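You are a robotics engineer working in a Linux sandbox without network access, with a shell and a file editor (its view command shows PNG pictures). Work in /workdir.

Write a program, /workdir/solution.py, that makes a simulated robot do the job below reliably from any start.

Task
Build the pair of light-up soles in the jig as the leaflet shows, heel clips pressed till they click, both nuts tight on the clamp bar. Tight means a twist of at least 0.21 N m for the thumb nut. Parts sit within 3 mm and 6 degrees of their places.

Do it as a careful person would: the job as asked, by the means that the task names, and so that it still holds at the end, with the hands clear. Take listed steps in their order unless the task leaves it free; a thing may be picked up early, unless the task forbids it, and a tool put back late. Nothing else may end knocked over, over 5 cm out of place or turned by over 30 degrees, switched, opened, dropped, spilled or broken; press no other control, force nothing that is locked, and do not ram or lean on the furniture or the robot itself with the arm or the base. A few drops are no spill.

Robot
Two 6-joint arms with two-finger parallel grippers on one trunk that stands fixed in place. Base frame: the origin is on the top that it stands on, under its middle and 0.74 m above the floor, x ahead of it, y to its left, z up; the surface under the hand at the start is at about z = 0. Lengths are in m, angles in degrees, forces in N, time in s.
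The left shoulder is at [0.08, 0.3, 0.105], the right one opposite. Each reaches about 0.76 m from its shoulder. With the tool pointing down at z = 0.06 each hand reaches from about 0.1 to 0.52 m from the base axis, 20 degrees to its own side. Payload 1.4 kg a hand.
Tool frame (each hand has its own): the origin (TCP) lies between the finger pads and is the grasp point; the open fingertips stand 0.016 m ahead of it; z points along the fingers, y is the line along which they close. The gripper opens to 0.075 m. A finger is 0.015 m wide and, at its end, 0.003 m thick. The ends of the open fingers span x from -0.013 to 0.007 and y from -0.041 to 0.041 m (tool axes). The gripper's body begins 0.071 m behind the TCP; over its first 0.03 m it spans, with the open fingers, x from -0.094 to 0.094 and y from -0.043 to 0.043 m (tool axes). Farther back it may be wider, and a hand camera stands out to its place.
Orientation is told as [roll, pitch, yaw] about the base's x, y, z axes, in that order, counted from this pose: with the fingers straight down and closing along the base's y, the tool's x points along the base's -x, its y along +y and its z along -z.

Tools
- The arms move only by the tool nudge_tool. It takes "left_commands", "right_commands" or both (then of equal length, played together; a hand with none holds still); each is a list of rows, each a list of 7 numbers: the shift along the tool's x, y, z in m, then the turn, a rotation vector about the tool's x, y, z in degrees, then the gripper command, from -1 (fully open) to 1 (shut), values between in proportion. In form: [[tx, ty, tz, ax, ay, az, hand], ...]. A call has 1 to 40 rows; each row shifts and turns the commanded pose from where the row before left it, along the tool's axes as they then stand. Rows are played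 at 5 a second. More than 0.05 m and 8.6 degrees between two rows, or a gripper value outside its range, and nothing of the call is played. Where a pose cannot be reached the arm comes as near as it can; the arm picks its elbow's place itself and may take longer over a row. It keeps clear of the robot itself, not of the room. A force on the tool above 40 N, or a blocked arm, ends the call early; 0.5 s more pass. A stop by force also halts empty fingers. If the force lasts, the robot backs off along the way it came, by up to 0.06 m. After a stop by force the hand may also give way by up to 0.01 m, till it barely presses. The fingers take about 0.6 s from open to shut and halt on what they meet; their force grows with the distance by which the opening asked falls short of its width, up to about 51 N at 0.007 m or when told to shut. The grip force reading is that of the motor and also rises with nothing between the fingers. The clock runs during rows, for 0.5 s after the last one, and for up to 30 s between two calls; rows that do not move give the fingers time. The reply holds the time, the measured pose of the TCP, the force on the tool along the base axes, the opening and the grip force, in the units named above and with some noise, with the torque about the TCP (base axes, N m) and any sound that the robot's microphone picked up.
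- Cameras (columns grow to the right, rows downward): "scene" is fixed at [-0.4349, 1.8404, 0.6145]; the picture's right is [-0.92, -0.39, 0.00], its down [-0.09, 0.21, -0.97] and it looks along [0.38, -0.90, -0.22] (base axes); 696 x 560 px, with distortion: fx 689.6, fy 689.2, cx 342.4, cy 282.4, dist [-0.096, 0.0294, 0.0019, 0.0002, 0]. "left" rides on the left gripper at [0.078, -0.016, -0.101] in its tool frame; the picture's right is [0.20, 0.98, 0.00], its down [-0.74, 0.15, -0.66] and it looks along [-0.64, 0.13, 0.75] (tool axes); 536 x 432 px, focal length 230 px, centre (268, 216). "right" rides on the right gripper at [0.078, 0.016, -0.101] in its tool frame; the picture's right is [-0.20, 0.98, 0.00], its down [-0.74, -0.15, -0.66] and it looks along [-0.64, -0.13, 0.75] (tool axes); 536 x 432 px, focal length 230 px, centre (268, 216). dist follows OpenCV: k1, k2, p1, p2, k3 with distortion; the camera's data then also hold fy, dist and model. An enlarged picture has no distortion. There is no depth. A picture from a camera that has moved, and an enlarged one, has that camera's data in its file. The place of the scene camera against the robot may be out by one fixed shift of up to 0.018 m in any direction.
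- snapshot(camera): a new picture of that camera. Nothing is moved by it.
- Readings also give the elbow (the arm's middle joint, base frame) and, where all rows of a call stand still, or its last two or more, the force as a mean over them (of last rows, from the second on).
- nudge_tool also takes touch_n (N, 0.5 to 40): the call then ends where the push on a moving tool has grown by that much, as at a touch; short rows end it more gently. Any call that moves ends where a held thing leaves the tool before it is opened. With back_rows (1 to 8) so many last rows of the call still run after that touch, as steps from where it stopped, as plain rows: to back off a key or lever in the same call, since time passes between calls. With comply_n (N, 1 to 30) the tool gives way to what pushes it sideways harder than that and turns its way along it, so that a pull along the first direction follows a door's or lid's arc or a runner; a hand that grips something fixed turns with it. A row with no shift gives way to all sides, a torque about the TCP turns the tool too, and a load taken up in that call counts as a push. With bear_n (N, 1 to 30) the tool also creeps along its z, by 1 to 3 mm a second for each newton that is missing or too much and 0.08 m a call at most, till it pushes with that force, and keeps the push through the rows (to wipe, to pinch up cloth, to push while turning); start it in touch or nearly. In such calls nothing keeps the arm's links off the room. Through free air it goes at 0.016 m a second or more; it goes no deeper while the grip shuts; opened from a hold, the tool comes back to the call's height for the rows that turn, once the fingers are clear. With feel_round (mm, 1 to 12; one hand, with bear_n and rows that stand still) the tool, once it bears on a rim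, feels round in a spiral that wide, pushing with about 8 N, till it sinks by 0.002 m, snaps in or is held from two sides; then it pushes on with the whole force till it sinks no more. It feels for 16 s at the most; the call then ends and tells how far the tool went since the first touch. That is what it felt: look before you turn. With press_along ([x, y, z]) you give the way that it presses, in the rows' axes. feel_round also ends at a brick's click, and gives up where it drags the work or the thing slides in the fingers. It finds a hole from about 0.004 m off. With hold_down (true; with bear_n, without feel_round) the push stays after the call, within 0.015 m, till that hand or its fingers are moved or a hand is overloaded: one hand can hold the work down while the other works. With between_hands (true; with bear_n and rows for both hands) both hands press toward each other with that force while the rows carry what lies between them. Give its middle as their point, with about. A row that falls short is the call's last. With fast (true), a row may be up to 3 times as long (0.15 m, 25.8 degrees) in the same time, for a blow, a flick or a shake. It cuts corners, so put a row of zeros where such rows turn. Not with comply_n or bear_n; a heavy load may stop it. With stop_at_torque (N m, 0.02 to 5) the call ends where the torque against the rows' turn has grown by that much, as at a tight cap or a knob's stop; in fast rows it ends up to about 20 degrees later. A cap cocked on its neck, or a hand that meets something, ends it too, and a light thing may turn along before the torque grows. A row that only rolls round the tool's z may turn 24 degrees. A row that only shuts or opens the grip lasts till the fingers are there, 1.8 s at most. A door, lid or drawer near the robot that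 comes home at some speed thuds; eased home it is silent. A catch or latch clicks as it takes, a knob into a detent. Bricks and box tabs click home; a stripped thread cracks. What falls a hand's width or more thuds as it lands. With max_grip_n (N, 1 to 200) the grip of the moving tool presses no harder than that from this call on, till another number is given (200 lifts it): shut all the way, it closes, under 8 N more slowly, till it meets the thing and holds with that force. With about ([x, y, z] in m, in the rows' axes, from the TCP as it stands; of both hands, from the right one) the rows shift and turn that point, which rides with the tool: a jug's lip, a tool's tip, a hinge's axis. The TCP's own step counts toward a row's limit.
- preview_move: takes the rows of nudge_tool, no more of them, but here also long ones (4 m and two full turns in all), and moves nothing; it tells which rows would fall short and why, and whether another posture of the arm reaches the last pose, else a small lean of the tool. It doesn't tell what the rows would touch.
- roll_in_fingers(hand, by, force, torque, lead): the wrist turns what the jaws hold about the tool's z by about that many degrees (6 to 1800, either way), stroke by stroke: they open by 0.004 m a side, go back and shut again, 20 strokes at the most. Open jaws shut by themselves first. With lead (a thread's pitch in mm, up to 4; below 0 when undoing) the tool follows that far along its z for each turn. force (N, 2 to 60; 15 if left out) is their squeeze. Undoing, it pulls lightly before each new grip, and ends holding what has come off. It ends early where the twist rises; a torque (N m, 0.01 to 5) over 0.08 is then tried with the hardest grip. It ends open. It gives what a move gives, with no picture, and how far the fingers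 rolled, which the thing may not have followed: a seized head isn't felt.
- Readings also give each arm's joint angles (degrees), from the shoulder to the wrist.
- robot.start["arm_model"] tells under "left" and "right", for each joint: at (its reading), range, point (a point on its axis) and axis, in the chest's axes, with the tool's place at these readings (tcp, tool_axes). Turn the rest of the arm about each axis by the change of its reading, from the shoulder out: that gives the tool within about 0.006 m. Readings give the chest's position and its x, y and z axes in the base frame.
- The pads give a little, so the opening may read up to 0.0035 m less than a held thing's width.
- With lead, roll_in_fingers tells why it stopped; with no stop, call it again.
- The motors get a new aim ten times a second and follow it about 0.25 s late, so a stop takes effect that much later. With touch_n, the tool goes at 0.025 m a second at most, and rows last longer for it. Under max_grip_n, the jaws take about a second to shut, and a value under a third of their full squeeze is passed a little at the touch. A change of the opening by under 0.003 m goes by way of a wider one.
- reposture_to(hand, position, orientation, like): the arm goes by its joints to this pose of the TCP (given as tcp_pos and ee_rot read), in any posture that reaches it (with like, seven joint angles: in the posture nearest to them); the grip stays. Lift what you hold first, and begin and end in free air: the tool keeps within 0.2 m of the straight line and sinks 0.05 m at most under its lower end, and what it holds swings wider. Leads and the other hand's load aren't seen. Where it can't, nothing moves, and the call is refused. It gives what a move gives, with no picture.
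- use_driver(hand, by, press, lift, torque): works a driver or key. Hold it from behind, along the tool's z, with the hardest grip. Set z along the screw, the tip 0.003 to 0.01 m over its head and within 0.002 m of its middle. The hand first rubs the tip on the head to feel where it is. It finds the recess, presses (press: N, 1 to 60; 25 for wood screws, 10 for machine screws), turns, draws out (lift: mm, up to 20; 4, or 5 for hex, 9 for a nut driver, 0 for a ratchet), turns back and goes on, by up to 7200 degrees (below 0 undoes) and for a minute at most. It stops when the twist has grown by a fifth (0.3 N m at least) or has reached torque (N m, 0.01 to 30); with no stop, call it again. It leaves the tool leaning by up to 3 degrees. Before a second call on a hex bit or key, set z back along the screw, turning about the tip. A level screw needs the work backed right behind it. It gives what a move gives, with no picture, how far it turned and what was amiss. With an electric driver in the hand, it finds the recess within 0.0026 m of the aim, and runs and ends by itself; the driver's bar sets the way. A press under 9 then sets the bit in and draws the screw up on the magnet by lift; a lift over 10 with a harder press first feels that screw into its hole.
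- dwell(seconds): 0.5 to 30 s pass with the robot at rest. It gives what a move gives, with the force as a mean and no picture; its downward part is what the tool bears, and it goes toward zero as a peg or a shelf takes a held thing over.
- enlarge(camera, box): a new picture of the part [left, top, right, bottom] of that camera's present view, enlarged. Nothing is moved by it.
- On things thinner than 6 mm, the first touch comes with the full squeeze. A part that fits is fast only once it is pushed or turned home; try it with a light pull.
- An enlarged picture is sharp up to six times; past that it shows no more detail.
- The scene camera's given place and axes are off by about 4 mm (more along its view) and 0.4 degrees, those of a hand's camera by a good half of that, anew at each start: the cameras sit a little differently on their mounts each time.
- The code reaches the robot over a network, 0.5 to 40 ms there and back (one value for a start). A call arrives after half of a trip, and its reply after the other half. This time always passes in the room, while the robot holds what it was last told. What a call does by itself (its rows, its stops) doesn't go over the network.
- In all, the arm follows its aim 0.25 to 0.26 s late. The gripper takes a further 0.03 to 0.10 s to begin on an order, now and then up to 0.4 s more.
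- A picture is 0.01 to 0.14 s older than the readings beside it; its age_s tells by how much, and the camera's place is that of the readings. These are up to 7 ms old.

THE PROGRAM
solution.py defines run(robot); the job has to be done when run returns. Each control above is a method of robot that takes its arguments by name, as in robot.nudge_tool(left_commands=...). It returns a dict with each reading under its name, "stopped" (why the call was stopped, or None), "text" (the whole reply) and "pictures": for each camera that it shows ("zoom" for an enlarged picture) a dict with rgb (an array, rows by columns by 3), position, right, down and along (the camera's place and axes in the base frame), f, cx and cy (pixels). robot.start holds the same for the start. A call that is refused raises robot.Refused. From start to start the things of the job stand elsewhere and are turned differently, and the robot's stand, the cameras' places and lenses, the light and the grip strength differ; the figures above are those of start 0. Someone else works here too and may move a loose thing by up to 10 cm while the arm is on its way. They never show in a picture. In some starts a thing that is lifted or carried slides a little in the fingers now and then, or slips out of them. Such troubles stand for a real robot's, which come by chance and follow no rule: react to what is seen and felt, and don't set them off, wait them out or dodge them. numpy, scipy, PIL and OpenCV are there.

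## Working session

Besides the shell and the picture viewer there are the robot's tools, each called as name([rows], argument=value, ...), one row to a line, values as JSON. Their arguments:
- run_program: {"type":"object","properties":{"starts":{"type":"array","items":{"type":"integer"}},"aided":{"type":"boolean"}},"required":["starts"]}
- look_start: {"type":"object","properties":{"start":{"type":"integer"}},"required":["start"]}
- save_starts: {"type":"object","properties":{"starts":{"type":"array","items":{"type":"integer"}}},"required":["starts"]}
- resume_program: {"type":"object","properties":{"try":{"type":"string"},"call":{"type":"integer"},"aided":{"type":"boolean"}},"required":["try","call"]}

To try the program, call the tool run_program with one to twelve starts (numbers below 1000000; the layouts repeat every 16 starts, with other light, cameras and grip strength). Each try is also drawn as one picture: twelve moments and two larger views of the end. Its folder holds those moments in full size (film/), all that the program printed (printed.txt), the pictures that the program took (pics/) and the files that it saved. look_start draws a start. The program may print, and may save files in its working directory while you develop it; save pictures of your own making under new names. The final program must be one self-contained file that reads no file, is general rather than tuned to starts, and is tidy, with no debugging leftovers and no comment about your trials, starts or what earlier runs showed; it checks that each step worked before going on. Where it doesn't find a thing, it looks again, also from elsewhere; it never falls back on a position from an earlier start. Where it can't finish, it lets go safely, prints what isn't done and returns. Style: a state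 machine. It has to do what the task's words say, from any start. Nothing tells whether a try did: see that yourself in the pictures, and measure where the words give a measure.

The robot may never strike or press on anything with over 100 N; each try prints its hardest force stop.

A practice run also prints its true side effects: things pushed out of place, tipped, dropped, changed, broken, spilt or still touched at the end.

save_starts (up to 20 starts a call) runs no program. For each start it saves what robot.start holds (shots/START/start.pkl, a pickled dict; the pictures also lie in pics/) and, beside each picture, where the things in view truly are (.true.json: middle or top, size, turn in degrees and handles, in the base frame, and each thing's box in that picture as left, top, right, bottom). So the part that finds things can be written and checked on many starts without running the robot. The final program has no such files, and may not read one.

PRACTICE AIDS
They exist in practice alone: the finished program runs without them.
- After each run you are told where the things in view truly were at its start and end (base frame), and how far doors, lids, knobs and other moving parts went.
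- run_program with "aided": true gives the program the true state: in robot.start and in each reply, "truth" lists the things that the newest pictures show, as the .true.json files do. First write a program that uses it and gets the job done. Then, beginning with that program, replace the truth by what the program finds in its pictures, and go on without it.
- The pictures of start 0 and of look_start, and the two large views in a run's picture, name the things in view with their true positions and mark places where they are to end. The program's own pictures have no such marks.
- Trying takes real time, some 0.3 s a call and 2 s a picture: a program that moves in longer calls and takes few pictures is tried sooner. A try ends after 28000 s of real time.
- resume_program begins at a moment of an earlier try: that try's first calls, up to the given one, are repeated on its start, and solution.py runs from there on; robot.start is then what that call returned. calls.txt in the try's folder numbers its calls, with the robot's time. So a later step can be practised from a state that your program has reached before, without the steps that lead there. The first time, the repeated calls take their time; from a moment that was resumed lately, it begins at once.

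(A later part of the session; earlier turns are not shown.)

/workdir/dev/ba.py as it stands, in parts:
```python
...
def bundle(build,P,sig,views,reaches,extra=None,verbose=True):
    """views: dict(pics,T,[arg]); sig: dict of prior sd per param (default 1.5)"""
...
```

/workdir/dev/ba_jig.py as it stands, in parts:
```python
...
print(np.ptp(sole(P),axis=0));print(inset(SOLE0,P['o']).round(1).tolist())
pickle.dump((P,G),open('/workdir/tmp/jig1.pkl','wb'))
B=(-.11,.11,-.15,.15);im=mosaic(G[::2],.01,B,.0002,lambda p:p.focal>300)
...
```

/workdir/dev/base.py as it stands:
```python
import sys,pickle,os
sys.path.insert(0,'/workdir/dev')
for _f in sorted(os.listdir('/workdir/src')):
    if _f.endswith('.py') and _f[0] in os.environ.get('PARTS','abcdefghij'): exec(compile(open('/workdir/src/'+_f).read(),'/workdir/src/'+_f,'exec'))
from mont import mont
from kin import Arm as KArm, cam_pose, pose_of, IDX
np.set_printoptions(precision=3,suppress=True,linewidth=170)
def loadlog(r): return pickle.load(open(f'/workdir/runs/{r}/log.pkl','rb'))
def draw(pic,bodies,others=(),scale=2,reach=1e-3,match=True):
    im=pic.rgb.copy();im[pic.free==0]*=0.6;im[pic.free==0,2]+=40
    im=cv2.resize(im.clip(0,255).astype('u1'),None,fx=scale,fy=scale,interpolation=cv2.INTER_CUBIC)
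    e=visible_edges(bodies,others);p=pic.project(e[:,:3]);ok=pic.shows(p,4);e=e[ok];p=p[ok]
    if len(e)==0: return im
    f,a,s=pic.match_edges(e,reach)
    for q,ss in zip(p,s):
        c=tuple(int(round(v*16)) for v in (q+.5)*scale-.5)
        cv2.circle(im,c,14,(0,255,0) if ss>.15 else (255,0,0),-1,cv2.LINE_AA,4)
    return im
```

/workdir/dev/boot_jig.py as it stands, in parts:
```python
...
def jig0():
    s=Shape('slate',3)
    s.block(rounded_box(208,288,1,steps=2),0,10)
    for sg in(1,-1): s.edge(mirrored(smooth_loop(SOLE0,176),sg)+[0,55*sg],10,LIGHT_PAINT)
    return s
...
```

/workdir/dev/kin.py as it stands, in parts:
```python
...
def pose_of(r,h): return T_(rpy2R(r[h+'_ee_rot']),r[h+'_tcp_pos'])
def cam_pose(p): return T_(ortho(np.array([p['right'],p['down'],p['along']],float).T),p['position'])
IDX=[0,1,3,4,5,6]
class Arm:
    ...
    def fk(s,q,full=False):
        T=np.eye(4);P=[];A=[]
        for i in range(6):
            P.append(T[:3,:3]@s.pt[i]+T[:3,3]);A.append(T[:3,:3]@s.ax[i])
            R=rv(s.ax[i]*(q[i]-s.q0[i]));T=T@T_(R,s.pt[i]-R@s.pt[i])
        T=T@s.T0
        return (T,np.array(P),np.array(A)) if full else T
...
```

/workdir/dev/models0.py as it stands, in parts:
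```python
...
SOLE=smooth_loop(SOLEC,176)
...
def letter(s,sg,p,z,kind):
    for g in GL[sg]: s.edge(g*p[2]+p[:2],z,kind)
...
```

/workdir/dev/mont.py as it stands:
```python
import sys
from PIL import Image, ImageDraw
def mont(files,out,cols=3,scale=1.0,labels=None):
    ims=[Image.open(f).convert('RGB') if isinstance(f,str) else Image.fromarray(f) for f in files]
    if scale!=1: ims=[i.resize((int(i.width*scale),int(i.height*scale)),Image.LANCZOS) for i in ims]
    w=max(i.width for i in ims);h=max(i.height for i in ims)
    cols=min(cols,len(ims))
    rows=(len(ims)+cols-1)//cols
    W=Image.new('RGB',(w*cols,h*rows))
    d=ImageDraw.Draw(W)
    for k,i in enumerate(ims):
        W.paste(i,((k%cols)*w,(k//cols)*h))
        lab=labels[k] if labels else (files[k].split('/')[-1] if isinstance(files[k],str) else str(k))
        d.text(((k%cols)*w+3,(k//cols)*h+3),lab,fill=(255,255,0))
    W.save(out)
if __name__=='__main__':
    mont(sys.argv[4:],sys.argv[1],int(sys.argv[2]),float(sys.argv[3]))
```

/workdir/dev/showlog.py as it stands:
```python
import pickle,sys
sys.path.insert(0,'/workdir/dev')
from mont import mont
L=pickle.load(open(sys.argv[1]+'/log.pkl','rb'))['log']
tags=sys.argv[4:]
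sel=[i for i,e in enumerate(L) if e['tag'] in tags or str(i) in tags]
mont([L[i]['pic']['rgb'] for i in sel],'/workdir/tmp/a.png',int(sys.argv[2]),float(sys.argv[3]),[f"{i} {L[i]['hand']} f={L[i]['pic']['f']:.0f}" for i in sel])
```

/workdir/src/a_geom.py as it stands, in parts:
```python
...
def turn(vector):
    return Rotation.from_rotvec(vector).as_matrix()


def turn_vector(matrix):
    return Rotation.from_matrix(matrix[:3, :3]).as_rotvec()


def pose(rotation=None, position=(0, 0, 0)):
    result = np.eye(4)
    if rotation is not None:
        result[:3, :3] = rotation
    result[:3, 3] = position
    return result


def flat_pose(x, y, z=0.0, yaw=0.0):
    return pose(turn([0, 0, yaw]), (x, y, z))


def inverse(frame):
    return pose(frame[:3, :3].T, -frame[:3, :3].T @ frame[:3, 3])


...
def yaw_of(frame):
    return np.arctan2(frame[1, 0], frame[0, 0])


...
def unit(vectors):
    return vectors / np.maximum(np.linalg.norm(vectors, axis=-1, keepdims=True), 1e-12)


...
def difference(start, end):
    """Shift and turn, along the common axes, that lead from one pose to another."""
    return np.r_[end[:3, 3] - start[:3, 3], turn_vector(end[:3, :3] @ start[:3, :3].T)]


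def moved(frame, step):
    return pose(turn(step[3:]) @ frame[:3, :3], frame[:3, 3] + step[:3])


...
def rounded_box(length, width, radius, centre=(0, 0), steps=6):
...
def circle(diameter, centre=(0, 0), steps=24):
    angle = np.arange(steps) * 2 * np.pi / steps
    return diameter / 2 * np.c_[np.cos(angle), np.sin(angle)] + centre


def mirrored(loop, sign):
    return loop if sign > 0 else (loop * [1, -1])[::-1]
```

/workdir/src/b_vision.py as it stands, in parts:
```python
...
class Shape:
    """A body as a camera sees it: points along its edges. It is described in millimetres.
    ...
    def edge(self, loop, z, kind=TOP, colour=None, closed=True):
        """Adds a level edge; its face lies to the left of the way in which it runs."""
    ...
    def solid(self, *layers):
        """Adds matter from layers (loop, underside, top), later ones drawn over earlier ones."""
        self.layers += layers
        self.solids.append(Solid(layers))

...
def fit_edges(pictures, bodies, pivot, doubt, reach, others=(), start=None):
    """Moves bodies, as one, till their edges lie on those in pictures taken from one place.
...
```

View /workdir/tmp/a.png

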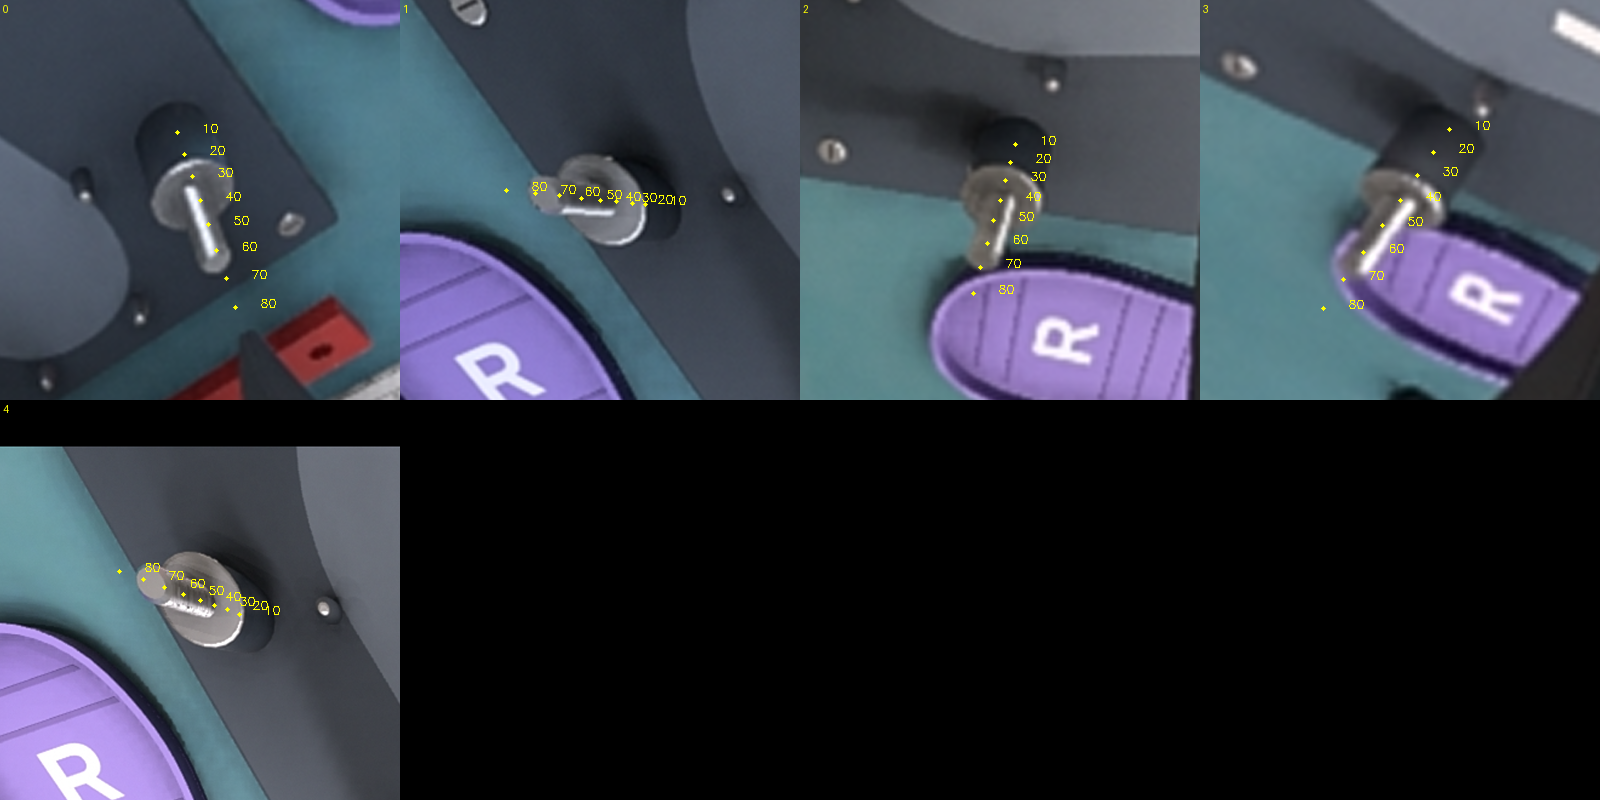

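```bash
cd /workdir; cat > dev/ba_jig2.py <<'E'
from models0 import *
P1,G=pickle.load(open('/workdir/tmp/jig1.pkl','rb'))
for v in G: v['T']=v['T']@pose(None,(0,0,-.002))
def jig(P,a=0):
    s=Shape('slate',3);H=12
    pl=rounded_box(P['L'],P['W'],.5,steps=2);s.edge(pl,H);s.edge(pl,H-P['H'],FOOT);s.solid((pl,0,H))
    for sg in(1,-1):
        s.edge(mirrored(SOLE+[0,P['sy']],sg),H+P['sz'],LIGHT_PAINT);letter(s,sg,P['l%d'%sg],H+P['sz'],LIGHT_PAINT)
        for sx in(1,-1): s.edge(circle(P['sc'][2],(sx*P['sc'][0],sg*P['sc'][1])),H+P['sc'][3],LIGHT_PAINT)
        c=(P['pc'][0],sg*P['pc'][1]);s.edge(circle(P['pd'],c),P['ph'],LIGHT_PAINT);s.solid((circle(P['pd'],c),H,P['ph']));s.solid((circle(8,c),P['ph'],P['th']))
    return s
P=dict(L=208.,W=288.,H=12.,sy=54.5,sz=0.,l1=[.2,53.6,33],sc=[92,132,8.5,.5],pc=[35,122],pd=21.5,ph=38.,th=65.,**{'l-1':[0,-54.6,28.2]})
P={k:np.array(v,float) for k,v in P.items()}
R=bundle(jig,P,dict(ph=4),G,[.003,.002,.001,.001])
pickle.dump((R,G),open('/workdir/tmp/jig2.pkl','wb'))
E
cd dev; time python3 ba_jig2.py
```

```text
support [0.95 0.9  0.89 0.87 0.9  0.76 0.92 0.88 0.98 0.98 0.98 0.93 0.92 0.9  0.96 0.97 0.98 0.99 0.89 0.98 0.99 0.99 0.94 0.99 0.95 0.97 0.93 0.95 0.92 0.98 0.98 0.99 0.96
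 0.98 0.95 0.99 0.98 0.96 0.91 0.93] rms 0.155
  L 209.08 +- 0.02
  W 288.87 +- 0.02
  H 11.15 +- 0.05
  sy 54.46 +- 0.0
  sz 0.79 +- 0.01
  l1 [0.15, 53.55, 32.92] +- 0.02
  sc [92.0, 131.91, 8.1, 1.72] +- 0.03
  pc [34.96, 121.89] +- 0.02
  pd 22.19 +- 0.02
  ph 40.75 +- 0.02
  th 65.0 +- 1.5
  l-1 [0.03, -54.64, 28.22] +- 0.02
real	0m6.630s
user	0m5.292s
sys	0m1.505s
```

```bash
cd /workdir; cat > dev/kinfit0.py <<'E'
from models0 import *
R,G=pickle.load(open('/workdir/tmp/jig2.pkl','rb'))
V=pickle.load(open('/workdir/tmp/jig0.pkl','rb'))
exec(open('/workdir/dev/ba_jig2.py').read().split('def jig')[1].split('P=dict')[0].join(['def jig','']))
sh=jig(R);out=[]
for v in V:
    T=v['T']@pose(None,(0,0,-.002))
    f=fit_edges(v['pics'],[(sh,T)],T,[.02,.02,.02,.06,.06,.06],.004)
    out.append(dict(run=v['run'],i=v['i'],hand=v['e']['hand'],read=v['e']['read'],cam=cam_pose(v['e']['pic']),T=f.change@T,sup=f.support,spread=f.spread,seen=f.seen))
starts={r:{k:x for k,x in loadlog(r)['start'].items()} for r in {o['run'] for o in out}}
pickle.dump((out,starts),open('/workdir/tmp/kin0.pkl','wb'))
for r in starts:
    for h in HANDS: print(r,h,[round(float(o['sup']),2) for o in out if o['run']==r and o['hand']==h])
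print(np.sqrt(np.diag(out[3]['spread'])))
E
cd dev; time python3 kinfit0.py
```

```text
005_start1 left [0.97, 0.97, 0.99, 0.97, 0.99, 0.95, 0.96, 0.99, 0.97, 0.95, 0.97, 0.99, 0.99, 0.98, 0.99, 0.98, 0.98, 0.98, 0.98, 0.99, 0.99, 0.99, 0.98, 0.96, 0.96, 0.96]
005_start1 right [0.87, 0.33, 0.41, 0.41, 0.57, 0.94, 0.35, 0.29, 0.97, 0.98, 0.31, 0.9]
005_start4 left [0.96, 0.99, 0.93, 0.92, 0.92, 0.87, 0.9, 0.88, 0.94, 0.94, 0.84, 0.97]
005_start4 right [0.93, 0.97, 0.98, 0.92, 0.97, 0.99, 0.99, 0.98, 0.99, 0.94, 0.86, 0.93, 0.96, 0.98, 0.96, 0.98, 0.98, 0.98, 0.99, 0.94, 0.99, 0.98, 0.95, 0.99, 0.99, 0.98]
005_start16 left [0.94, 0.98, 0.96, 0.29, 0.86, 0.83, 0.86, 0.86, 0.86, 0.19, 0.97, 0.88]
005_start16 right [0.94, 0.97, 0.99, 1.0, 0.89, 0.99, 0.98, 0.94, 0.86, 0.97, 0.91, 0.98, 0.97, 0.98, 0.99, 0.97, 0.99, 0.99, 1.0, 0.98, 0.99, 0.96, 0.97, 1.0, 0.97, 0.93]
[0.    0.    0.    0.001 0.001 0.001]
real	0m9.215s
user	0m7.097s
sys	0m2.177s
```

```bash
cd /workdir; cat > dev/kinfit1.py <<'E'
from base import *
from scipy.optimize import least_squares
out,starts=pickle.load(open('/workdir/tmp/kin0.pkl','rb'))
def feats(arm,q):
    T,P,A=arm.fk(q,True)
    # gravity torques from point masses: elbow(P[2]), wrist(P[3]), hand (TCP - 0.08 z)
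    pts=[(P[2],1),(P[3],2),(T[:3,3]-.09*T[:3,2],5)]
    tq=np.zeros((3,6))
    for k,(p,last) in enumerate(pts):
        for j in range(last+1): tq[k,j]=np.cross(p-P[j],[0,0,-9.81])@A[j]
    return T,P,A,tq
def run(r,h,terms,show=False):
    O=[o for o in out if o['run']==r and o['hand']==h and o['sup']>.8];arm=KArm(starts[r],h)
    D=[]
    for o in O:
        q=np.radians(np.array(o['read'][h+'_joint angles'])[IDX]);T,P,A,tq=feats(arm,q);Tr=pose_of(o['read'],h)
        D.append((q,Tr,P,A,tq,o['cam'],inverse(o['T']),T))
    J0=D[0][5]@inverse(D[0][6]);n=dict(off=6,cam=6,flex=5,flex2=2,base=6,scale=6)
    def split(x):
        p={};k=3
        for t in terms: p[t]=x[k:k+n[t]];k+=n[t]
        return p
    def res(x,raw=False):
        p=split(x);J=flat_pose(x[0],x[1],0,x[2]);rs=[]
        for q,Tr,P,A,tq,C,Cj,T in D:
            dq=np.zeros(6)
            if 'off' in p: dq+=p['off']
            if 'flex' in p: dq[1:]+=p['flex']*(tq[2]+.4*tq[1]+.7*tq[0])[1:]
            if 'flex2' in p: dq[1]+=p['flex2'][0]*tq[0,1];dq[2]+=p['flex2'][1]*tq[1,2]
            if 'scale' in p: dq+=p['scale']*(q-arm.q0)
            M=arm.fk(q+dq)@inverse(T)@C
            if 'cam' in p: M=M@moved(np.eye(4),p['cam'])
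            if 'base' in p: M=moved(np.eye(4),p['base'])@M
            tc=inverse(C)@Tr
            rs.append(difference(M@tc,J@Cj@tc)*[1e3,1e3,1e3,57.3,57.3,57.3])
        rs=np.array(rs)
        if raw: return rs
        return np.r_[(rs*[1,1,1,3,3,3]).ravel(),x[3:]*10]
    x0=np.r_[J0[:2,3],yaw_of(J0),np.zeros(sum(n[t] for t in terms))]
    s=least_squares(res,x0,x_scale=.01,loss='soft_l1',f_scale=2);rs=res(s.x,True)
    print(r,h,len(D),terms,'rms',np.sqrt((rs**2).mean(0)).round(2))
    if show:
        print('   jig',s.x[:3],{k:(np.degrees(v).round(2) if k not in('cam','base') else np.r_[v[:3]*1e3,np.degrees(v[3:])].round(2)).tolist() for k,v in split(s.x).items()})
    return rs,D
if __name__=='__main__':
  for r,h in(('005_start4','right'),('005_start1','left'),('005_start16','right')):
    run(r,h,[]);run(r,h,['off']);run(r,h,['off','cam'],1);run(r,h,['off','cam','flex'],1);run(r,h,['off','cam','flex','scale'],1);run(r,h,['off','cam','flex','flex2','base','scale'])
E
cd dev; time python3 kinfit1.py
```

```text
005_start4 right 26 [] rms [3.99 1.7  1.68 1.35 1.29 0.3 ]
005_start4 right 26 ['off'] rms [1.1  0.65 0.89 0.18 0.23 0.16]
005_start4 right 26 ['off', 'cam'] rms [0.76 0.45 0.89 0.23 0.23 0.15]
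   jig [ 0.29  -0.151 -0.001] {'off': [-0.33, 0.04, 0.36, -2.18, -0.29, 0.53], 'cam': [1.66, 0.62, -1.03, 0.04, -0.82, 0.76]}
005_start4 right 26 ['off', 'cam', 'flex'] rms [0.57 0.49 0.81 0.19 0.14 0.15]
   jig [ 0.29  -0.15   0.002] {'off': [-0.11, -0.25, -1.5, -1.84, -0.27, 0.64], 'cam': [1.33, -0.45, 0.26, 0.1, -0.81, 0.72], 'flex': [0.11, 0.42, 0.14, -0.11, -0.04]}
005_start4 right 26 ['off', 'cam', 'flex', 'scale'] rms [0.57 0.41 0.82 0.18 0.13 0.13]
   jig [ 0.29  -0.15   0.004] {'off': [-0.01, -1.99, -0.29, -2.07, -0.25, 0.83], 'cam': [1.02, 0.06, -0.25, 0.15, -0.67, 0.58], 'flex': [0.4, 0.16, 0.18, 0.03, -0.29], 'scale': [0.02, -1.61, -0.25, -0.46, 0.21, -0.05]}
005_start4 right 26 ['off', 'cam', 'flex', 'flex2', 'base', 'scale'] rms [0.35 0.35 0.18 0.05 0.06 0.09]
005_start1 left 26 [] rms [3.67 3.2  2.43 0.66 0.42 0.23]
005_start1 left 26 ['off'] rms [1.54 1.78 0.88 0.43 0.24 0.14]
005_start1 left 26 ['off', 'cam'] rms [0.6  0.45 0.5  0.39 0.19 0.12]
   jig [0.28  0.251 0.003] {'off': [-0.33, -0.13, 0.44, -0.18, -0.28, -1.97], 'cam': [2.23, 4.14, -0.97, -0.27, -0.59, 0.71]}
005_start1 left 26 ['off', 'cam', 'flex'] rms [0.56 0.47 0.48 0.36 0.15 0.12]
   jig [0.28  0.251 0.003] {'off': [-0.26, -0.2, 0.97, -0.24, -0.25, -1.88], 'cam': [2.26, 4.59, -1.12, -0.43, -0.66, 0.7], 'flex': [0.02, -0.1, 0.24, -0.56, -0.1]}
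005_start1 left 26 ['off', 'cam', 'flex', 'scale'] rms [0.36 0.47 0.49 0.34 0.15 0.13]
   jig [ 0.279  0.25  -0.002] {'off': [-0.05, -1.04, 1.86, -0.78, -0.24, -1.56], 'cam': [2.91, 6.01, -3.31, -0.13, -0.79, 0.91], 'flex': [0.19, -0.26, 0.67, 0.33, -0.59], 'scale': [0.04, -0.68, 0.24, 1.13, 1.35, -0.04]}
005_start1 left 26 ['off', 'cam', 'flex', 'flex2', 'base', 'scale'] rms [0.21 0.43 0.2  0.05 0.06 0.11]
005_start16 right 26 [] rms [3.61 6.96 4.41 2.41 3.57 0.21]
005_start16 right 26 ['off'] rms [0.99 1.2  1.08 0.24 0.2  0.16]
005_start16 right 26 ['off', 'cam'] rms [0.7  0.6  0.91 0.21 0.22 0.15]
   jig [ 0.347 -0.148  0.011] {'off': [0.02, -0.01, -0.03, -3.97, -1.25, -2.36], 'cam': [-1.07, 3.15, -1.29, -0.08, 0.17, -0.35]}
005_start16 right 26 ['off', 'cam', 'flex'] rms [0.71 0.6  0.84 0.17 0.12 0.15]
   jig [ 0.347 -0.147  0.013] {'off': [0.07, -0.26, -1.75, -3.67, -1.24, -1.86], 'cam': [-2.46, 2.23, -0.26, 0.01, 0.5, -0.75], 'flex': [0.08, 0.4, 0.19, 0.05, -0.07]}
005_start16 right 26 ['off', 'cam', 'flex', 'scale'] rms [0.6  0.53 0.82 0.16 0.12 0.13]
   jig [ 0.348 -0.148  0.008] {'off': [-0.0, -2.72, -0.43, -3.8, -1.25, -1.89], 'cam': [-2.13, 2.52, -0.01, -0.12, 0.43, -0.69], 'flex': [0.52, -0.01, 0.06, -0.33, -0.45], 'scale': [-0.17, -2.47, -0.07, -0.77, -0.17, -0.02]}
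005_start16 right 26 ['off', 'cam', 'flex', 'flex2', 'base', 'scale'] rms [0.44 0.52 0.39 0.1  0.06 0.11]
real	0m52.981s
user	0m53.068s
sys	0m0.100s
```

```bash
cd /workdir/dev; cat > kinfit2.py <<'E'
from kinfit1 import *
for r,h in(('005_start4','right'),('005_start1','left'),('005_start16','right')):
    run(r,h,['off','cam','base'],1);rs,D=run(r,h,['off','cam','base','flex'],1)
    print({k:v for k,v in starts[r].items() if 'chest' in k},starts[r]['arm_model'][h]['point'][:2])
for d,x in zip(D,rs): print(np.degrees(d[0]).round(0),x.round(2), difference(d[7],d[1])[:3].round(4)*1e3)
E
time python3 kinfit2.py
```

```text
005_start4 right 26 ['off', 'cam', 'base'] rms [0.39 0.35 0.28 0.1  0.12 0.1 ]
   jig [ 0.287 -0.148  0.004] {'off': [0.01, 0.32, -0.92, -0.97, -0.76, 0.48], 'cam': [1.67, 0.05, -0.48, 0.12, -0.96, 0.91], 'base': [0.0, -0.0, -7.36, -0.35, -0.62, 0.01]}
005_start4 right 26 ['off', 'cam', 'base', 'flex'] rms [0.36 0.36 0.19 0.06 0.07 0.1 ]
   jig [ 0.287 -0.149  0.003] {'off': [0.0, 0.3, -0.37, -1.36, -0.7, 0.93], 'cam': [0.66, -1.32, 0.56, 0.37, -0.74, 0.6], 'base': [-0.0, -0.0, -2.96, -0.15, -0.84, 0.0], 'flex': [0.07, -0.04, 0.61, 0.68, 0.07]}
{'chest position': [-0.0001, -0.0, 0.1051], 'chest axes': [[1.0, 0.0, 0.0], [0.0, 1.0, 0.0], [0.0, 0.0, 1.0]]} [[0.06, -0.3, -0.0409], [0.08, -0.2998, 0.0]]
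005_start1 left 26 ['off', 'cam', 'base'] rms [0.26 0.46 0.28 0.11 0.11 0.11]
   jig [ 0.277  0.249 -0.003] {'off': [0.01, 1.0, -0.66, 1.01, -0.48, -1.2], 'cam': [3.96, 4.08, -0.78, -0.39, -1.13, 1.22], 'base': [-0.0, 0.0, -6.77, 0.01, -1.23, -0.01]}
005_start1 left 26 ['off', 'cam', 'base', 'flex'] rms [0.2  0.45 0.2  0.06 0.07 0.11]
   jig [ 0.275  0.25  -0.002] {'off': [-0.02, 0.82, 0.01, 0.41, -0.51, -1.26], 'cam': [3.94, 2.92, -0.09, -0.07, -1.05, 1.23], 'base': [0.0, 0.0, -2.64, -0.04, -1.54, 0.02], 'flex': [0.1, 0.01, 0.62, 0.86, 0.13]}
{'chest position': [0.0, 0.0, 0.105], 'chest axes': [[1.0, 0.0, 0.0], [0.0, 1.0, 0.0], [0.0, 0.0, 1.0]]} [[0.06, 0.3, -0.0409], [0.0703, 0.3171, 0.0]]
005_start16 right 26 ['off', 'cam', 'base'] rms [0.45 0.58 0.5  0.13 0.11 0.14]
   jig [ 0.346 -0.145  0.01 ] {'off': [0.01, 0.2, -0.35, -3.81, -1.7, -0.71], 'cam': [-4.58, 2.37, -0.19, -0.01, 1.12, -1.42], 'base': [0.0, -0.0, -2.51, -0.47, -0.41, 0.01]}
005_start16 right 26 ['off', 'cam', 'base', 'flex'] rms [0.43 0.53 0.42 0.1  0.06 0.12]
   jig [ 0.345 -0.146  0.008] {'off': [-0.03, 0.2, 0.59, -4.1, -1.69, -0.88], 'cam': [-4.35, 0.94, 0.69, 0.23, 0.96, -1.28], 'base': [-0.0, 0.0, 1.23, -0.27, -0.74, -0.03], 'flex': [0.06, -0.16, 0.75, 0.7, 0.44]}
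{'chest position': [-0.0002, -0.0002, 0.105], 'chest axes': [[1.0, 0.0, 0.0], [0.0, 1.0, 0.0], [0.0, 0.0, 1.0]]} [[0.06, -0.3, -0.0409], [0.08, -0.2998, 0.0]]
[ 46.  15.  81.  79. 106.  75.] [ 0.69 -0.53 -0.76 -0.2  -0.03 -0.13] [ 0.5  0.6 -0.2]
[ 27.  12.  92.  81.  89. -40.] [-0.07  0.84  0.08 -0.01 -0.08  0.15] [ 0.6  0.  -0.1]
[20. 12. 88. 78. 85. 11.] [-0.69  0.29  0.31 -0.07 -0.    0.1 ] [-0.   0.   0.3]
[  62.   -7.  111.   64.   99. -109.] [-0.2   0.13 -0.61 -0.16  0.06 -0.08] [ 0.2 -0.   0. ]
[ 49. -32. 122.  76. 112.  85.] [0.21 0.27 0.79 0.12 0.18 0.03] [0.4 0.1 0. ]
[12. 13. 94. 82. 78. 10.] [ 0.25  0.35 -0.22  0.02 -0.07  0.21] [ 0.4  0.1 -0.1]
[ 12.  10.  87.  81.  71. -26.] [ 0.31 -0.05 -0.52  0.05  0.05 -0.04] [0.3 0.5 0.1]
[ -7.   9. 100.  80.  72.  16.] [ 0.46  0.74 -0.35  0.03  0.    0.16] [ 0.3  0.1 -0.1]
[ -2.   7.  92.  78.  70. -86.] [ 0.46 -1.25  0.73 -0.2  -0.01 -0.06] [-0.  0. -0.]
[ 17. -20. 120.  69.  73. -71.] [ 0.4   0.67 -0.61  0.09 -0.07  0.15] [-0.   0.3 -0.2]
[ 58.  -6. 114.  50. 104.   6.] [-0.68  0.12  0.21  0.09 -0.07  0.18] [0.  0.3 0. ]
[  22.  -16.  111.   82.   84. -107.] [0.45 0.17 0.12 0.1  0.04 0.04] [ 0.1  0.4 -0.2]
[ -1.  -4. 109.  81.  81.  15.] [-0.01  0.52 -0.33 -0.03 -0.03  0.13] [0.2 0.4 0. ]
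[17. 15. 84. 82. 81. 28.] [ 0.28 -0.96  0.15  0.03  0.11 -0.09] [ 0.3  0.  -0. ]
[ 38.   0. 106.  58.  97.  36.] [ 0.26 -0.5   0.2   0.06  0.02 -0.11] [0.  0.3 0. ]
[ 50.   8.  88.  79.  99. -61.] [-0.05 -0.31  0.42 -0.05 -0.   -0.07] [0.7 0.2 0.1]
[  60.  -25.  124.   81.   98. -109.] [-1.06 -0.11 -0.43  0.02  0.06 -0.09] [ 0.2  0.4 -0. ]
[30. 29. 71. 79. 88. 41.] [-0.83  0.31  0.31 -0.16 -0.02  0.14] [0.2 0.3 0.1]
[ 58.  12.  95.  73. 112. -67.] [ 0.1  -0.46  0.15 -0.21 -0.02 -0.11] [0.3 0.4 0.3]
[ 15.   4. 101.  79.  80.  26.] [-0.26 -0.5   0.15 -0.03 -0.03 -0.19] [ 0.2  0.1 -0.4]
[27.  2. 99. 60. 82.  4.] [ 0.26 -0.67 -0.35  0.01 -0.11 -0.16] [0.4 0.1 0. ]
[ 7.  4. 94. 75. 72. -3.] [ 0.02  0.54 -0.24  0.02  0.04  0.03] [0.2 0.3 0.4]
[ 55.   6.  94.  71. 107. -66.] [-0.02 -0.38  0.1  -0.03 -0.03 -0.09] [ 0.2  0.1 -0.1]
[  60.    6.  105.   78.  107. -110.] [ 0.15  0.53  0.71  0.06 -0.03 -0.15] [0.1 0.  0.3]
[ 22.  -6. 102.  76.  87.  17.] [-0.2  -0.14 -0.13  0.04 -0.02  0.01] [0.7 0.4 0.3]
[ 37. -16. 122.  58.  94.   4.] [-0.43  0.22  0.14  0.14  0.01  0.03] [0.2 0.  0.3]
real	0m21.669s
user	0m21.677s
sys	0m0.176s
```

```bash
cd /workdir; python3 - <<'E'
import pickle
L=pickle.load(open('runs/005_start4/log.pkl','rb'))['log']
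for i,e in enumerate(L):
    if e['tag'].startswith('fing'): print(i,e['tag'],e['hand'],e['read'][e['hand']+'_finger_gap'],round(e['pic']['f']),e['pic']['cx'],e['pic']['cy'])
E
python3 dev/showlog.py runs/005_start4 5 0.7 fing fingz
```

```text
12 fing left 0.0751 230 268.0 216.0
13 fingz left 0.0751 460 268.0 216.0
14 fing left 0.0561 230 268.0 216.0
15 fingz left 0.0561 460 268.0 216.0
16 fing left 0.0378 230 268.0 216.0
17 fingz left 0.0378 460 268.0 216.0
18 fing left 0.0189 230 268.0 216.0
19 fingz left 0.0189 460 268.0 216.0
20 fing left 0.0001 230 268.0 216.0
21 fingz left 0.0001 460 268.0 216.0
72 fing right 0.075 230 268.0 216.0
73 fingz right 0.075 460 268.0 216.0
74 fing right 0.0561 230 268.0 216.0
75 fingz right 0.0561 460 268.0 216.0
76 fing right 0.0379 230 268.0 216.0
77 fingz right 0.0379 460 268.0 216.0
78 fing right 0.0188 230 268.0 216.0
79 fingz right 0.0188 460 268.0 216.0
80 fing right 0.0 230 268.0 216.0
81 fingz right 0.0 460 268.0 216.0
```

View /workdir/tmp/a.png

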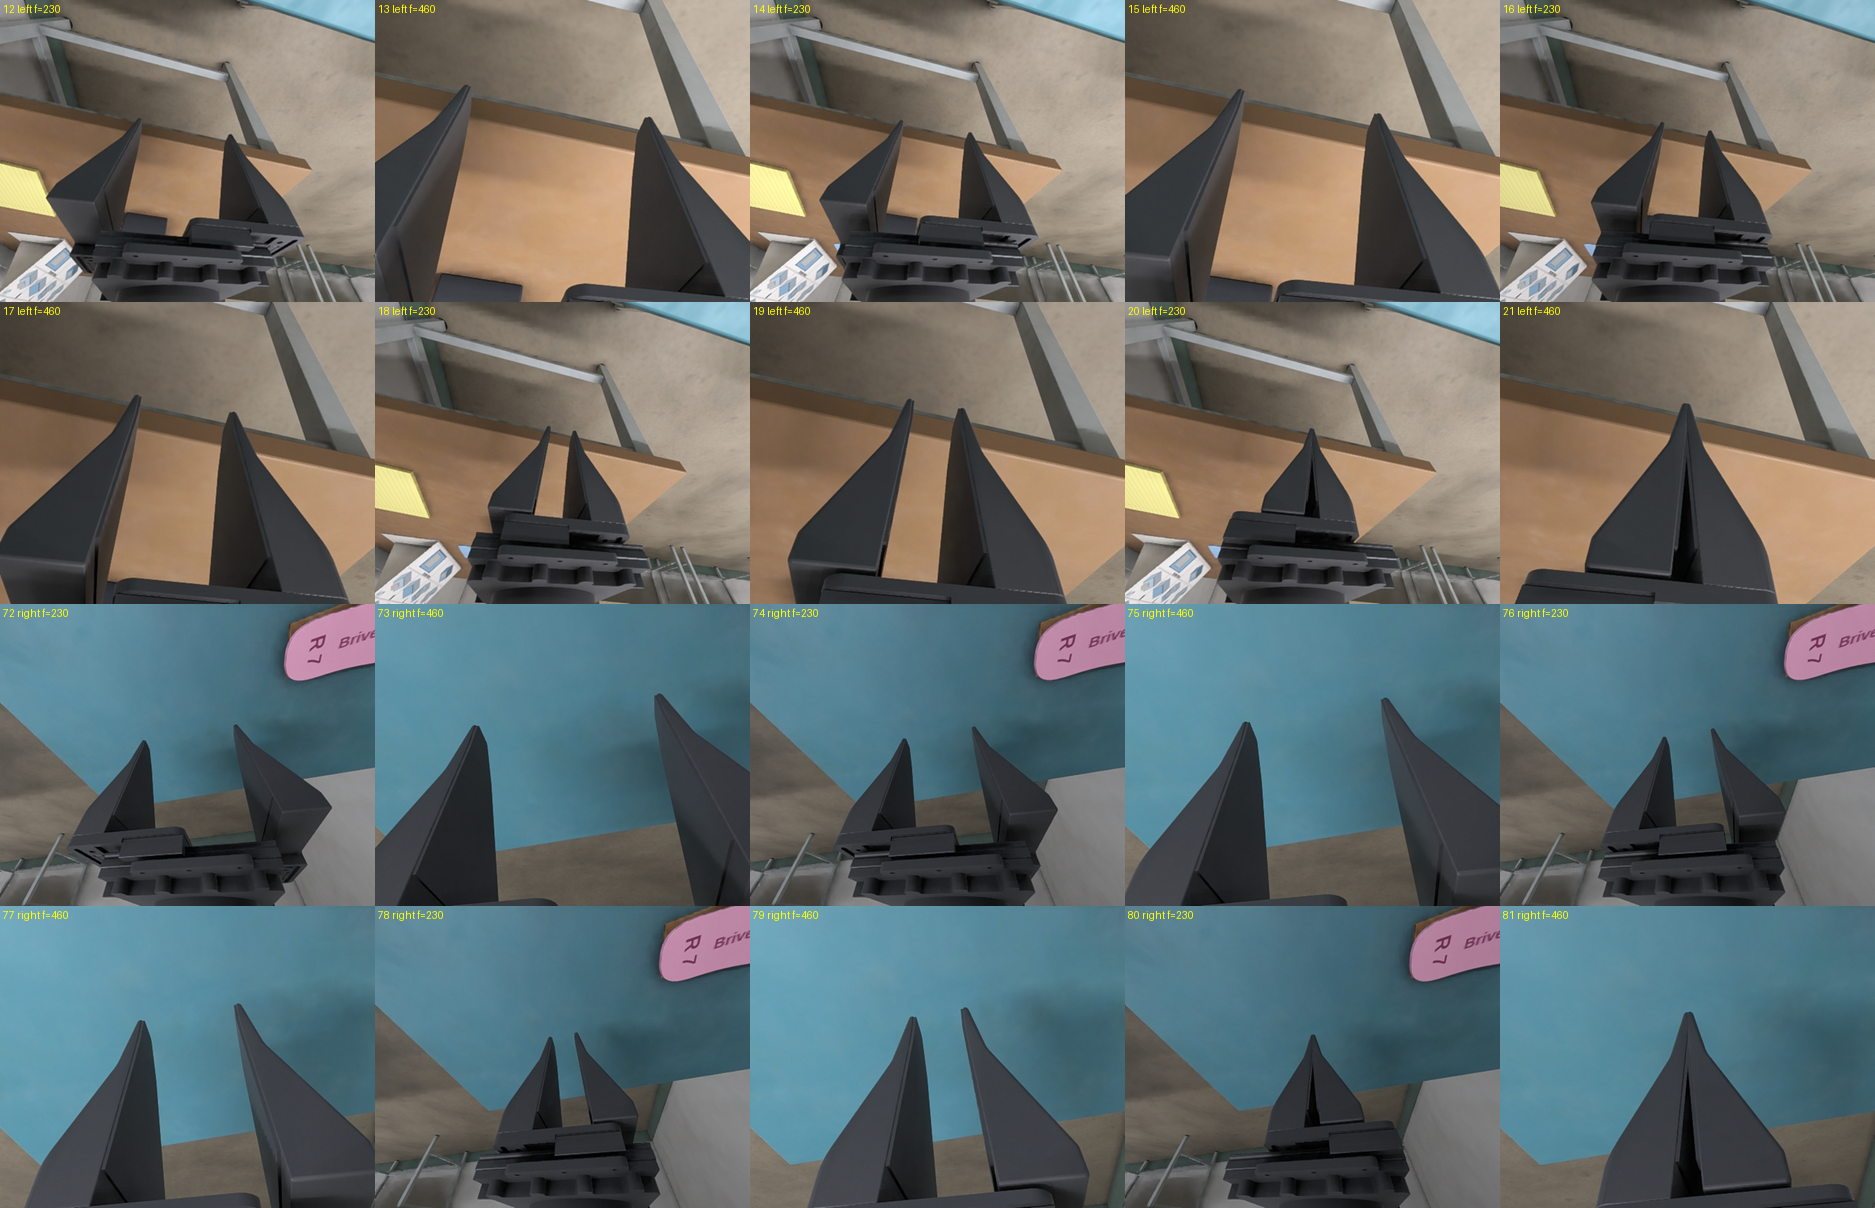

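```bash
cd /workdir; python3 - <<'E'
import pickle,sys,numpy as np,cv2
sys.path.insert(0,'dev')
from mont import mont
L=pickle.load(open('runs/005_start4/log.pkl','rb'))['log']
ims=[]
for i in (13,73,21,81):
    im=L[i]['pic']['rgb'];im=(255*(im/255.)**.6).astype('u1');im=cv2.resize(im,None,fx=1.8,fy=1.8,interpolation=cv2.INTER_CUBIC)
    for x in range(0,536,50):
        for y in range(0,432,50): cv2.circle(im,(int(x*1.8),int(y*1.8)),1,(255,255,0),-1)
        cv2.putText(im,str(x),(int(x*1.8),30),0,.45,(255,255,0))
    for y in range(50,432,50): cv2.putText(im,str(y),(0,int(y*1.8)),0,.45,(255,255,0))
    ims.append(im)
mont(ims,'tmp/a.png',2,1)
E
```

```text
(no output)
```

View /workdir/tmp/a.png

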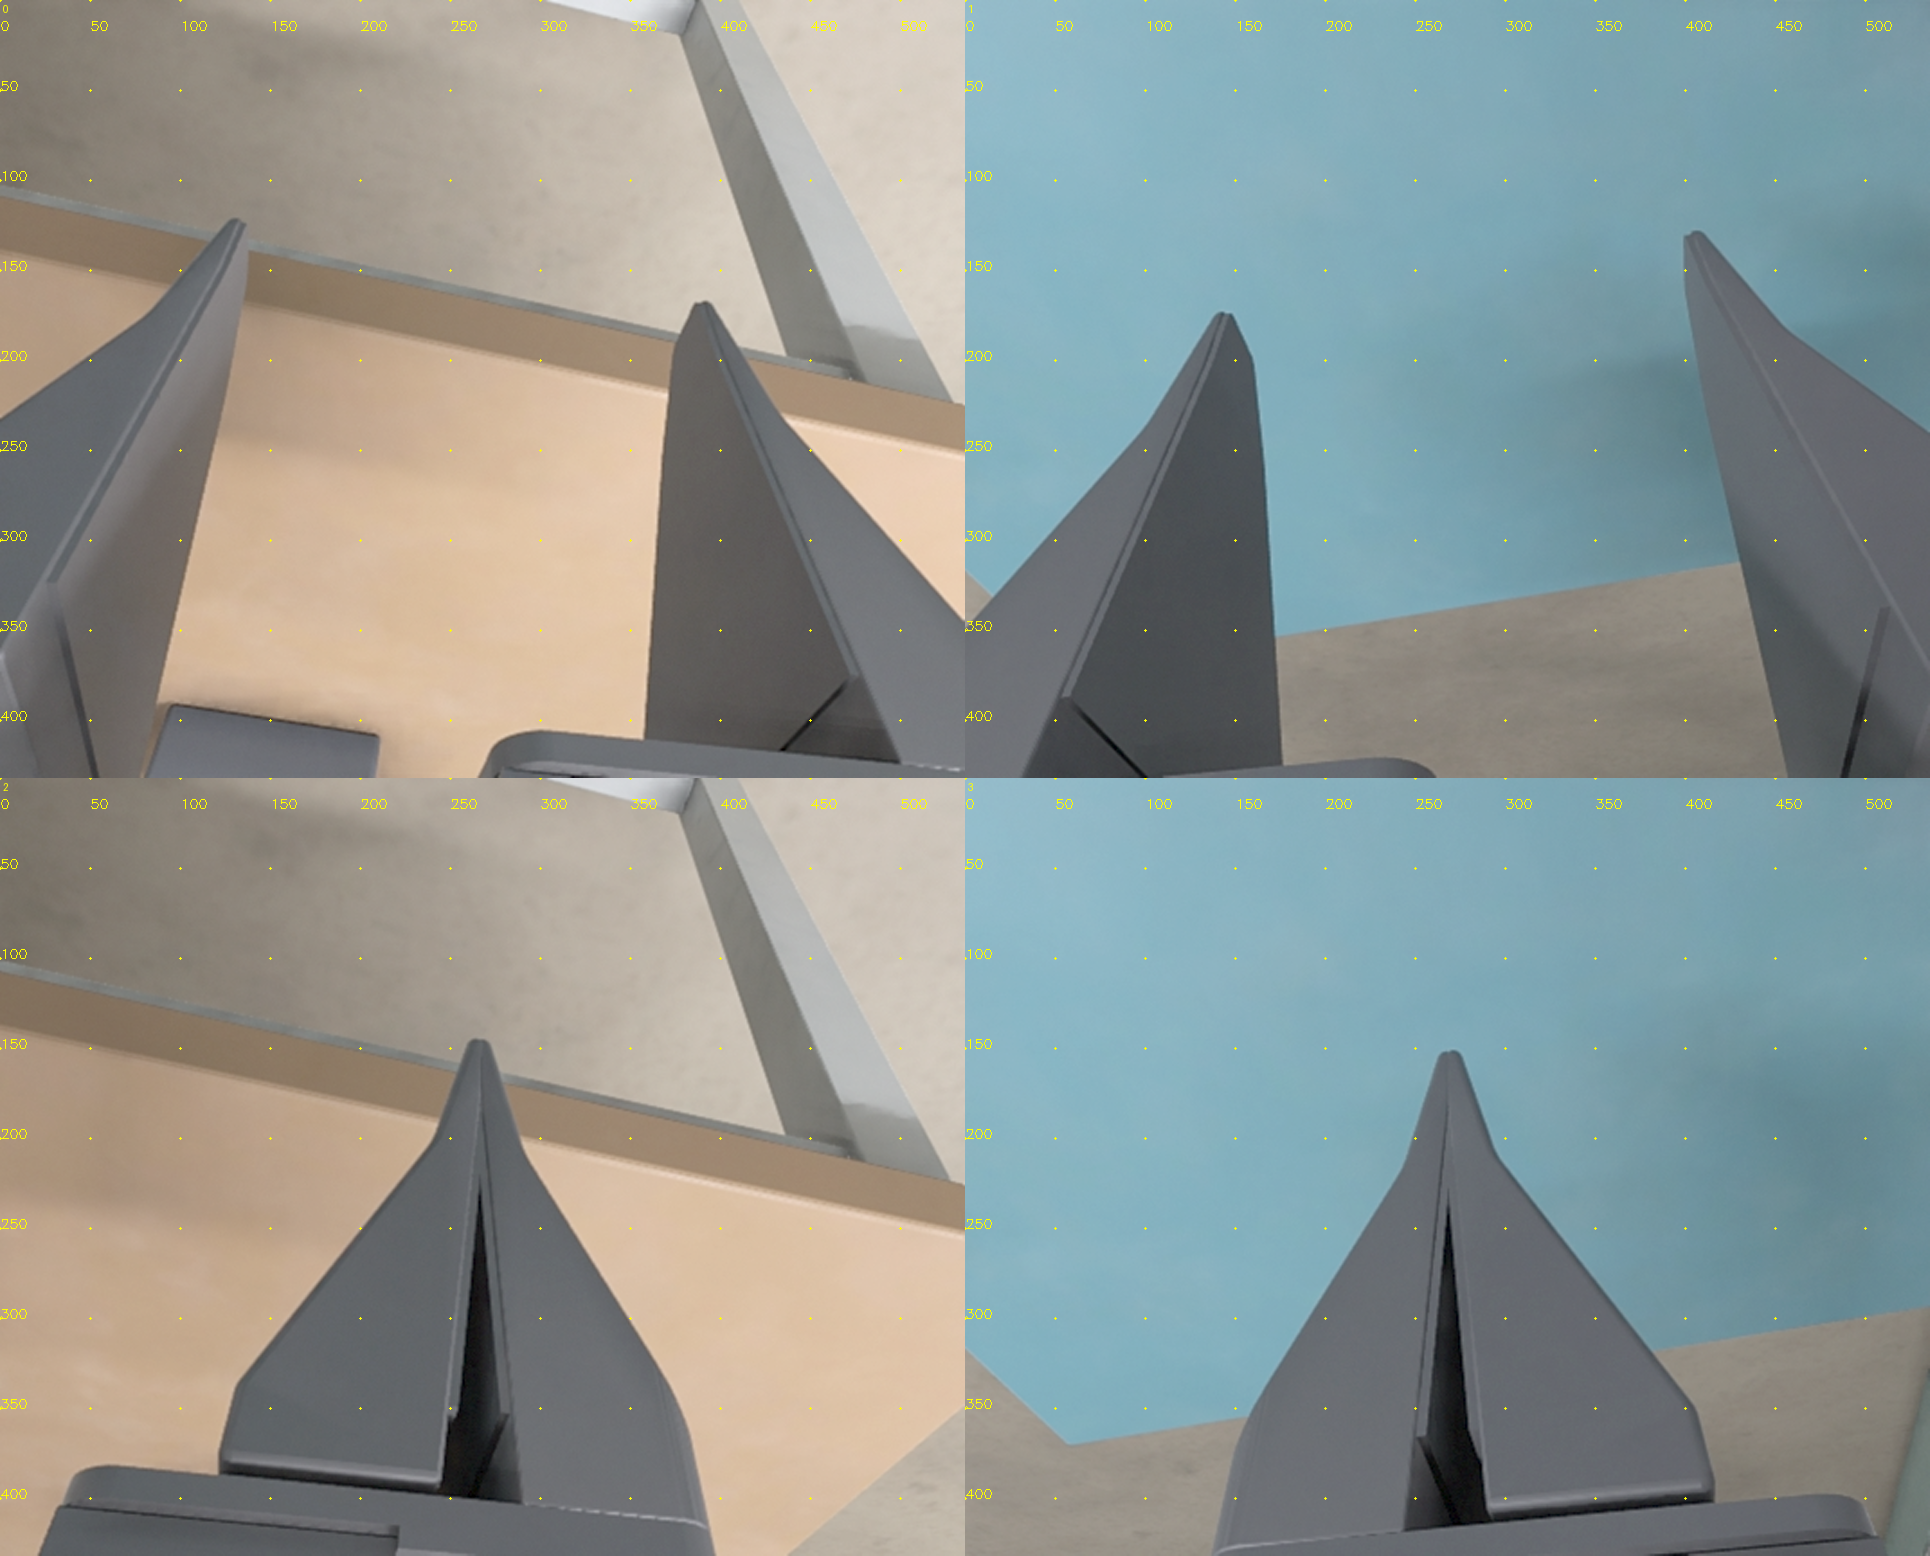

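```bash
cd /workdir/dev; cat > fing0.py <<'E'
from base import *
D=loadlog('005_start4');L=D['log']
def ray(i,u,v):
    e=L[i];h=e['hand'];C=inverse(pose_of(e['read'],h))@cam_pose(e['pic']);p=e['pic']
    return C[:3,3]*1e3,C[:3,:3]@unit(np.array([(u/1.8-p['cx'])/p['f'],(v/1.8-p['cy'])/p['f'],1])),e['read'][h+'_finger_gap']*500
def tri(obs):
    A=np.zeros((3,3));b=np.zeros(3);R=[]
    for i,sg,u,v in obs:
        o,d,g=ray(i,u,v);o=o*[1,sg,1]-[0,g,0];d=d*[1,sg,1];P=np.eye(3)-np.outer(d,d);A+=P;b+=P@o;R.append((P,o))
    x=np.linalg.solve(A,b);return x.round(1),[np.linalg.norm(P@(x-o)).round(1) for P,o in R]
print('tip',tri([(13,-1,236,220),(13,1,704,302),(73,-1,257,313),(73,1,732,232),(21,1,481,262),(81,1,488,273)]))
print('kink',tri([(13,-1,148,317),(13,1,785,422),(73,-1,183,424),(73,1,822,328),(21,-1,437,360),(21,1,526,379),(81,-1,440,388),(81,1,531,378)]))
print('farkink',tri([(13,-1,248,268),(13,1,674,348),(73,-1,288,360),(73,1,720,285)]))
print('pad',tri([(13,-1,55,583),(13,1,853,677),(73,-1,103,696),(73,1,920,606),(21,1,505,635),(81,-1,458,658)]))
print('shoulder',tri([(21,-1,238,609),(21,1,672,615),(81,1,730,628),(81,-1,282,645)]))
for h in HANDS:
    Cs=[]
    for k in range(36):
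        S=pickle.load(open(f'/workdir/shots/{k}/start.pkl','rb'));C=inverse(pose_of(S,h))@cam_pose(S['pictures'][h]);Cs.append(np.r_[C[:3,3]*1e3,np.degrees(turn_vector(C))])
    print(h,np.mean(Cs,0),np.std(Cs,0))
E
python3 fing0.py
```

```text
tip (array([ 1.9,  2.5, 20.1]), [np.float64(3.3), np.float64(2.1), np.float64(1.9), np.float64(3.8), np.float64(4.6), np.float64(1.2)])
kink (array([ 2.6,  7.9, -9.1]), [np.float64(3.2), np.float64(0.9), np.float64(1.5), np.float64(3.6), np.float64(2.0), np.float64(3.1), np.float64(3.4), np.float64(1.8)])
farkink (array([-18.2,   6. ,  33.4]), [np.float64(2.9), np.float64(1.6), np.float64(2.5), np.float64(1.9)])
pad (array([  4.9,   2.8, -53.9]), [np.float64(3.5), np.float64(1.6), np.float64(1.9), np.float64(3.7), np.float64(2.8), np.float64(2.6)])
shoulder (array([-11.8,  28.1, -40.5]), [np.float64(1.2), np.float64(4.7), np.float64(3.9), np.float64(0.4)])
left [  78.044  -16.265 -100.178  -34.35   -27.948   74.708] [0.684 0.649 0.161 0.064 0.048 0.058]
right [ 77.985  15.997 -99.894 -29.489 -36.215  96.837] [1.116 0.875 0.177 0.07  0.061 0.053]
```

```bash
cd /workdir/dev; cat >> fing0.py <<'E'
from scipy.optimize import least_squares
OB=dict(tip=[(13,-1,236,220),(13,1,704,302),(73,-1,257,313),(73,1,732,232),(21,1,481,262),(81,1,488,273)],
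kink=[(13,-1,148,317),(13,1,785,422),(73,-1,183,424),(73,1,822,328),(21,-1,437,360),(21,1,526,379),(81,-1,440,388),(81,1,531,378)],
far=[(13,-1,248,268),(13,1,674,348),(73,-1,288,360),(73,1,720,285)],
pad=[(13,-1,55,583),(13,1,853,677),(73,-1,103,696),(73,1,920,606),(21,1,505,635),(81,-1,458,658)],
sh=[(21,-1,238,609),(81,1,730,628)])
RR={k:[(ray(i,u,v),sg,i>50) for i,sg,u,v in o] for k,o in OB.items()}
def res(x):
    r=[]
    for n,(k,o) in enumerate(RR.items()):
        for (c,d,g),sg,h in o:
            dl=x[15+6*h:21+6*h];p=x[3*n:3*n+3]*[1,sg,1]+[0,sg*g,0]-c-dl[:3];d2=turn(dl[3:]*DEG)@d;r+=list((p-d2*(d2@p))/.3)
    return np.r_[r,x[15:]/np.tile([2,2,2,.25,.25,.25],2)]
s=least_squares(res,np.r_[[2,2,16,3,8,-9,-8,0,10,5,3,-54,10,28,-40],np.zeros(12)]);print(s.x.reshape(-1,3),np.abs(s.fun).max()*.3)
E
python3 fing0.py | tail -9
```

```text
[[  7.503   0.425  11.29 ]
 [  7.773   6.062 -15.308]
 [ -1.916  -1.394  10.726]
 [  7.364   2.584 -55.465]
 [-21.258  26.747 -37.408]
 [ -0.877   2.15   -0.632]
 [ -0.196  -0.245  -0.3  ]
 [  0.877  -2.676   0.632]
 [  0.207   0.243   0.02 ]] 0.6876476485691967
```

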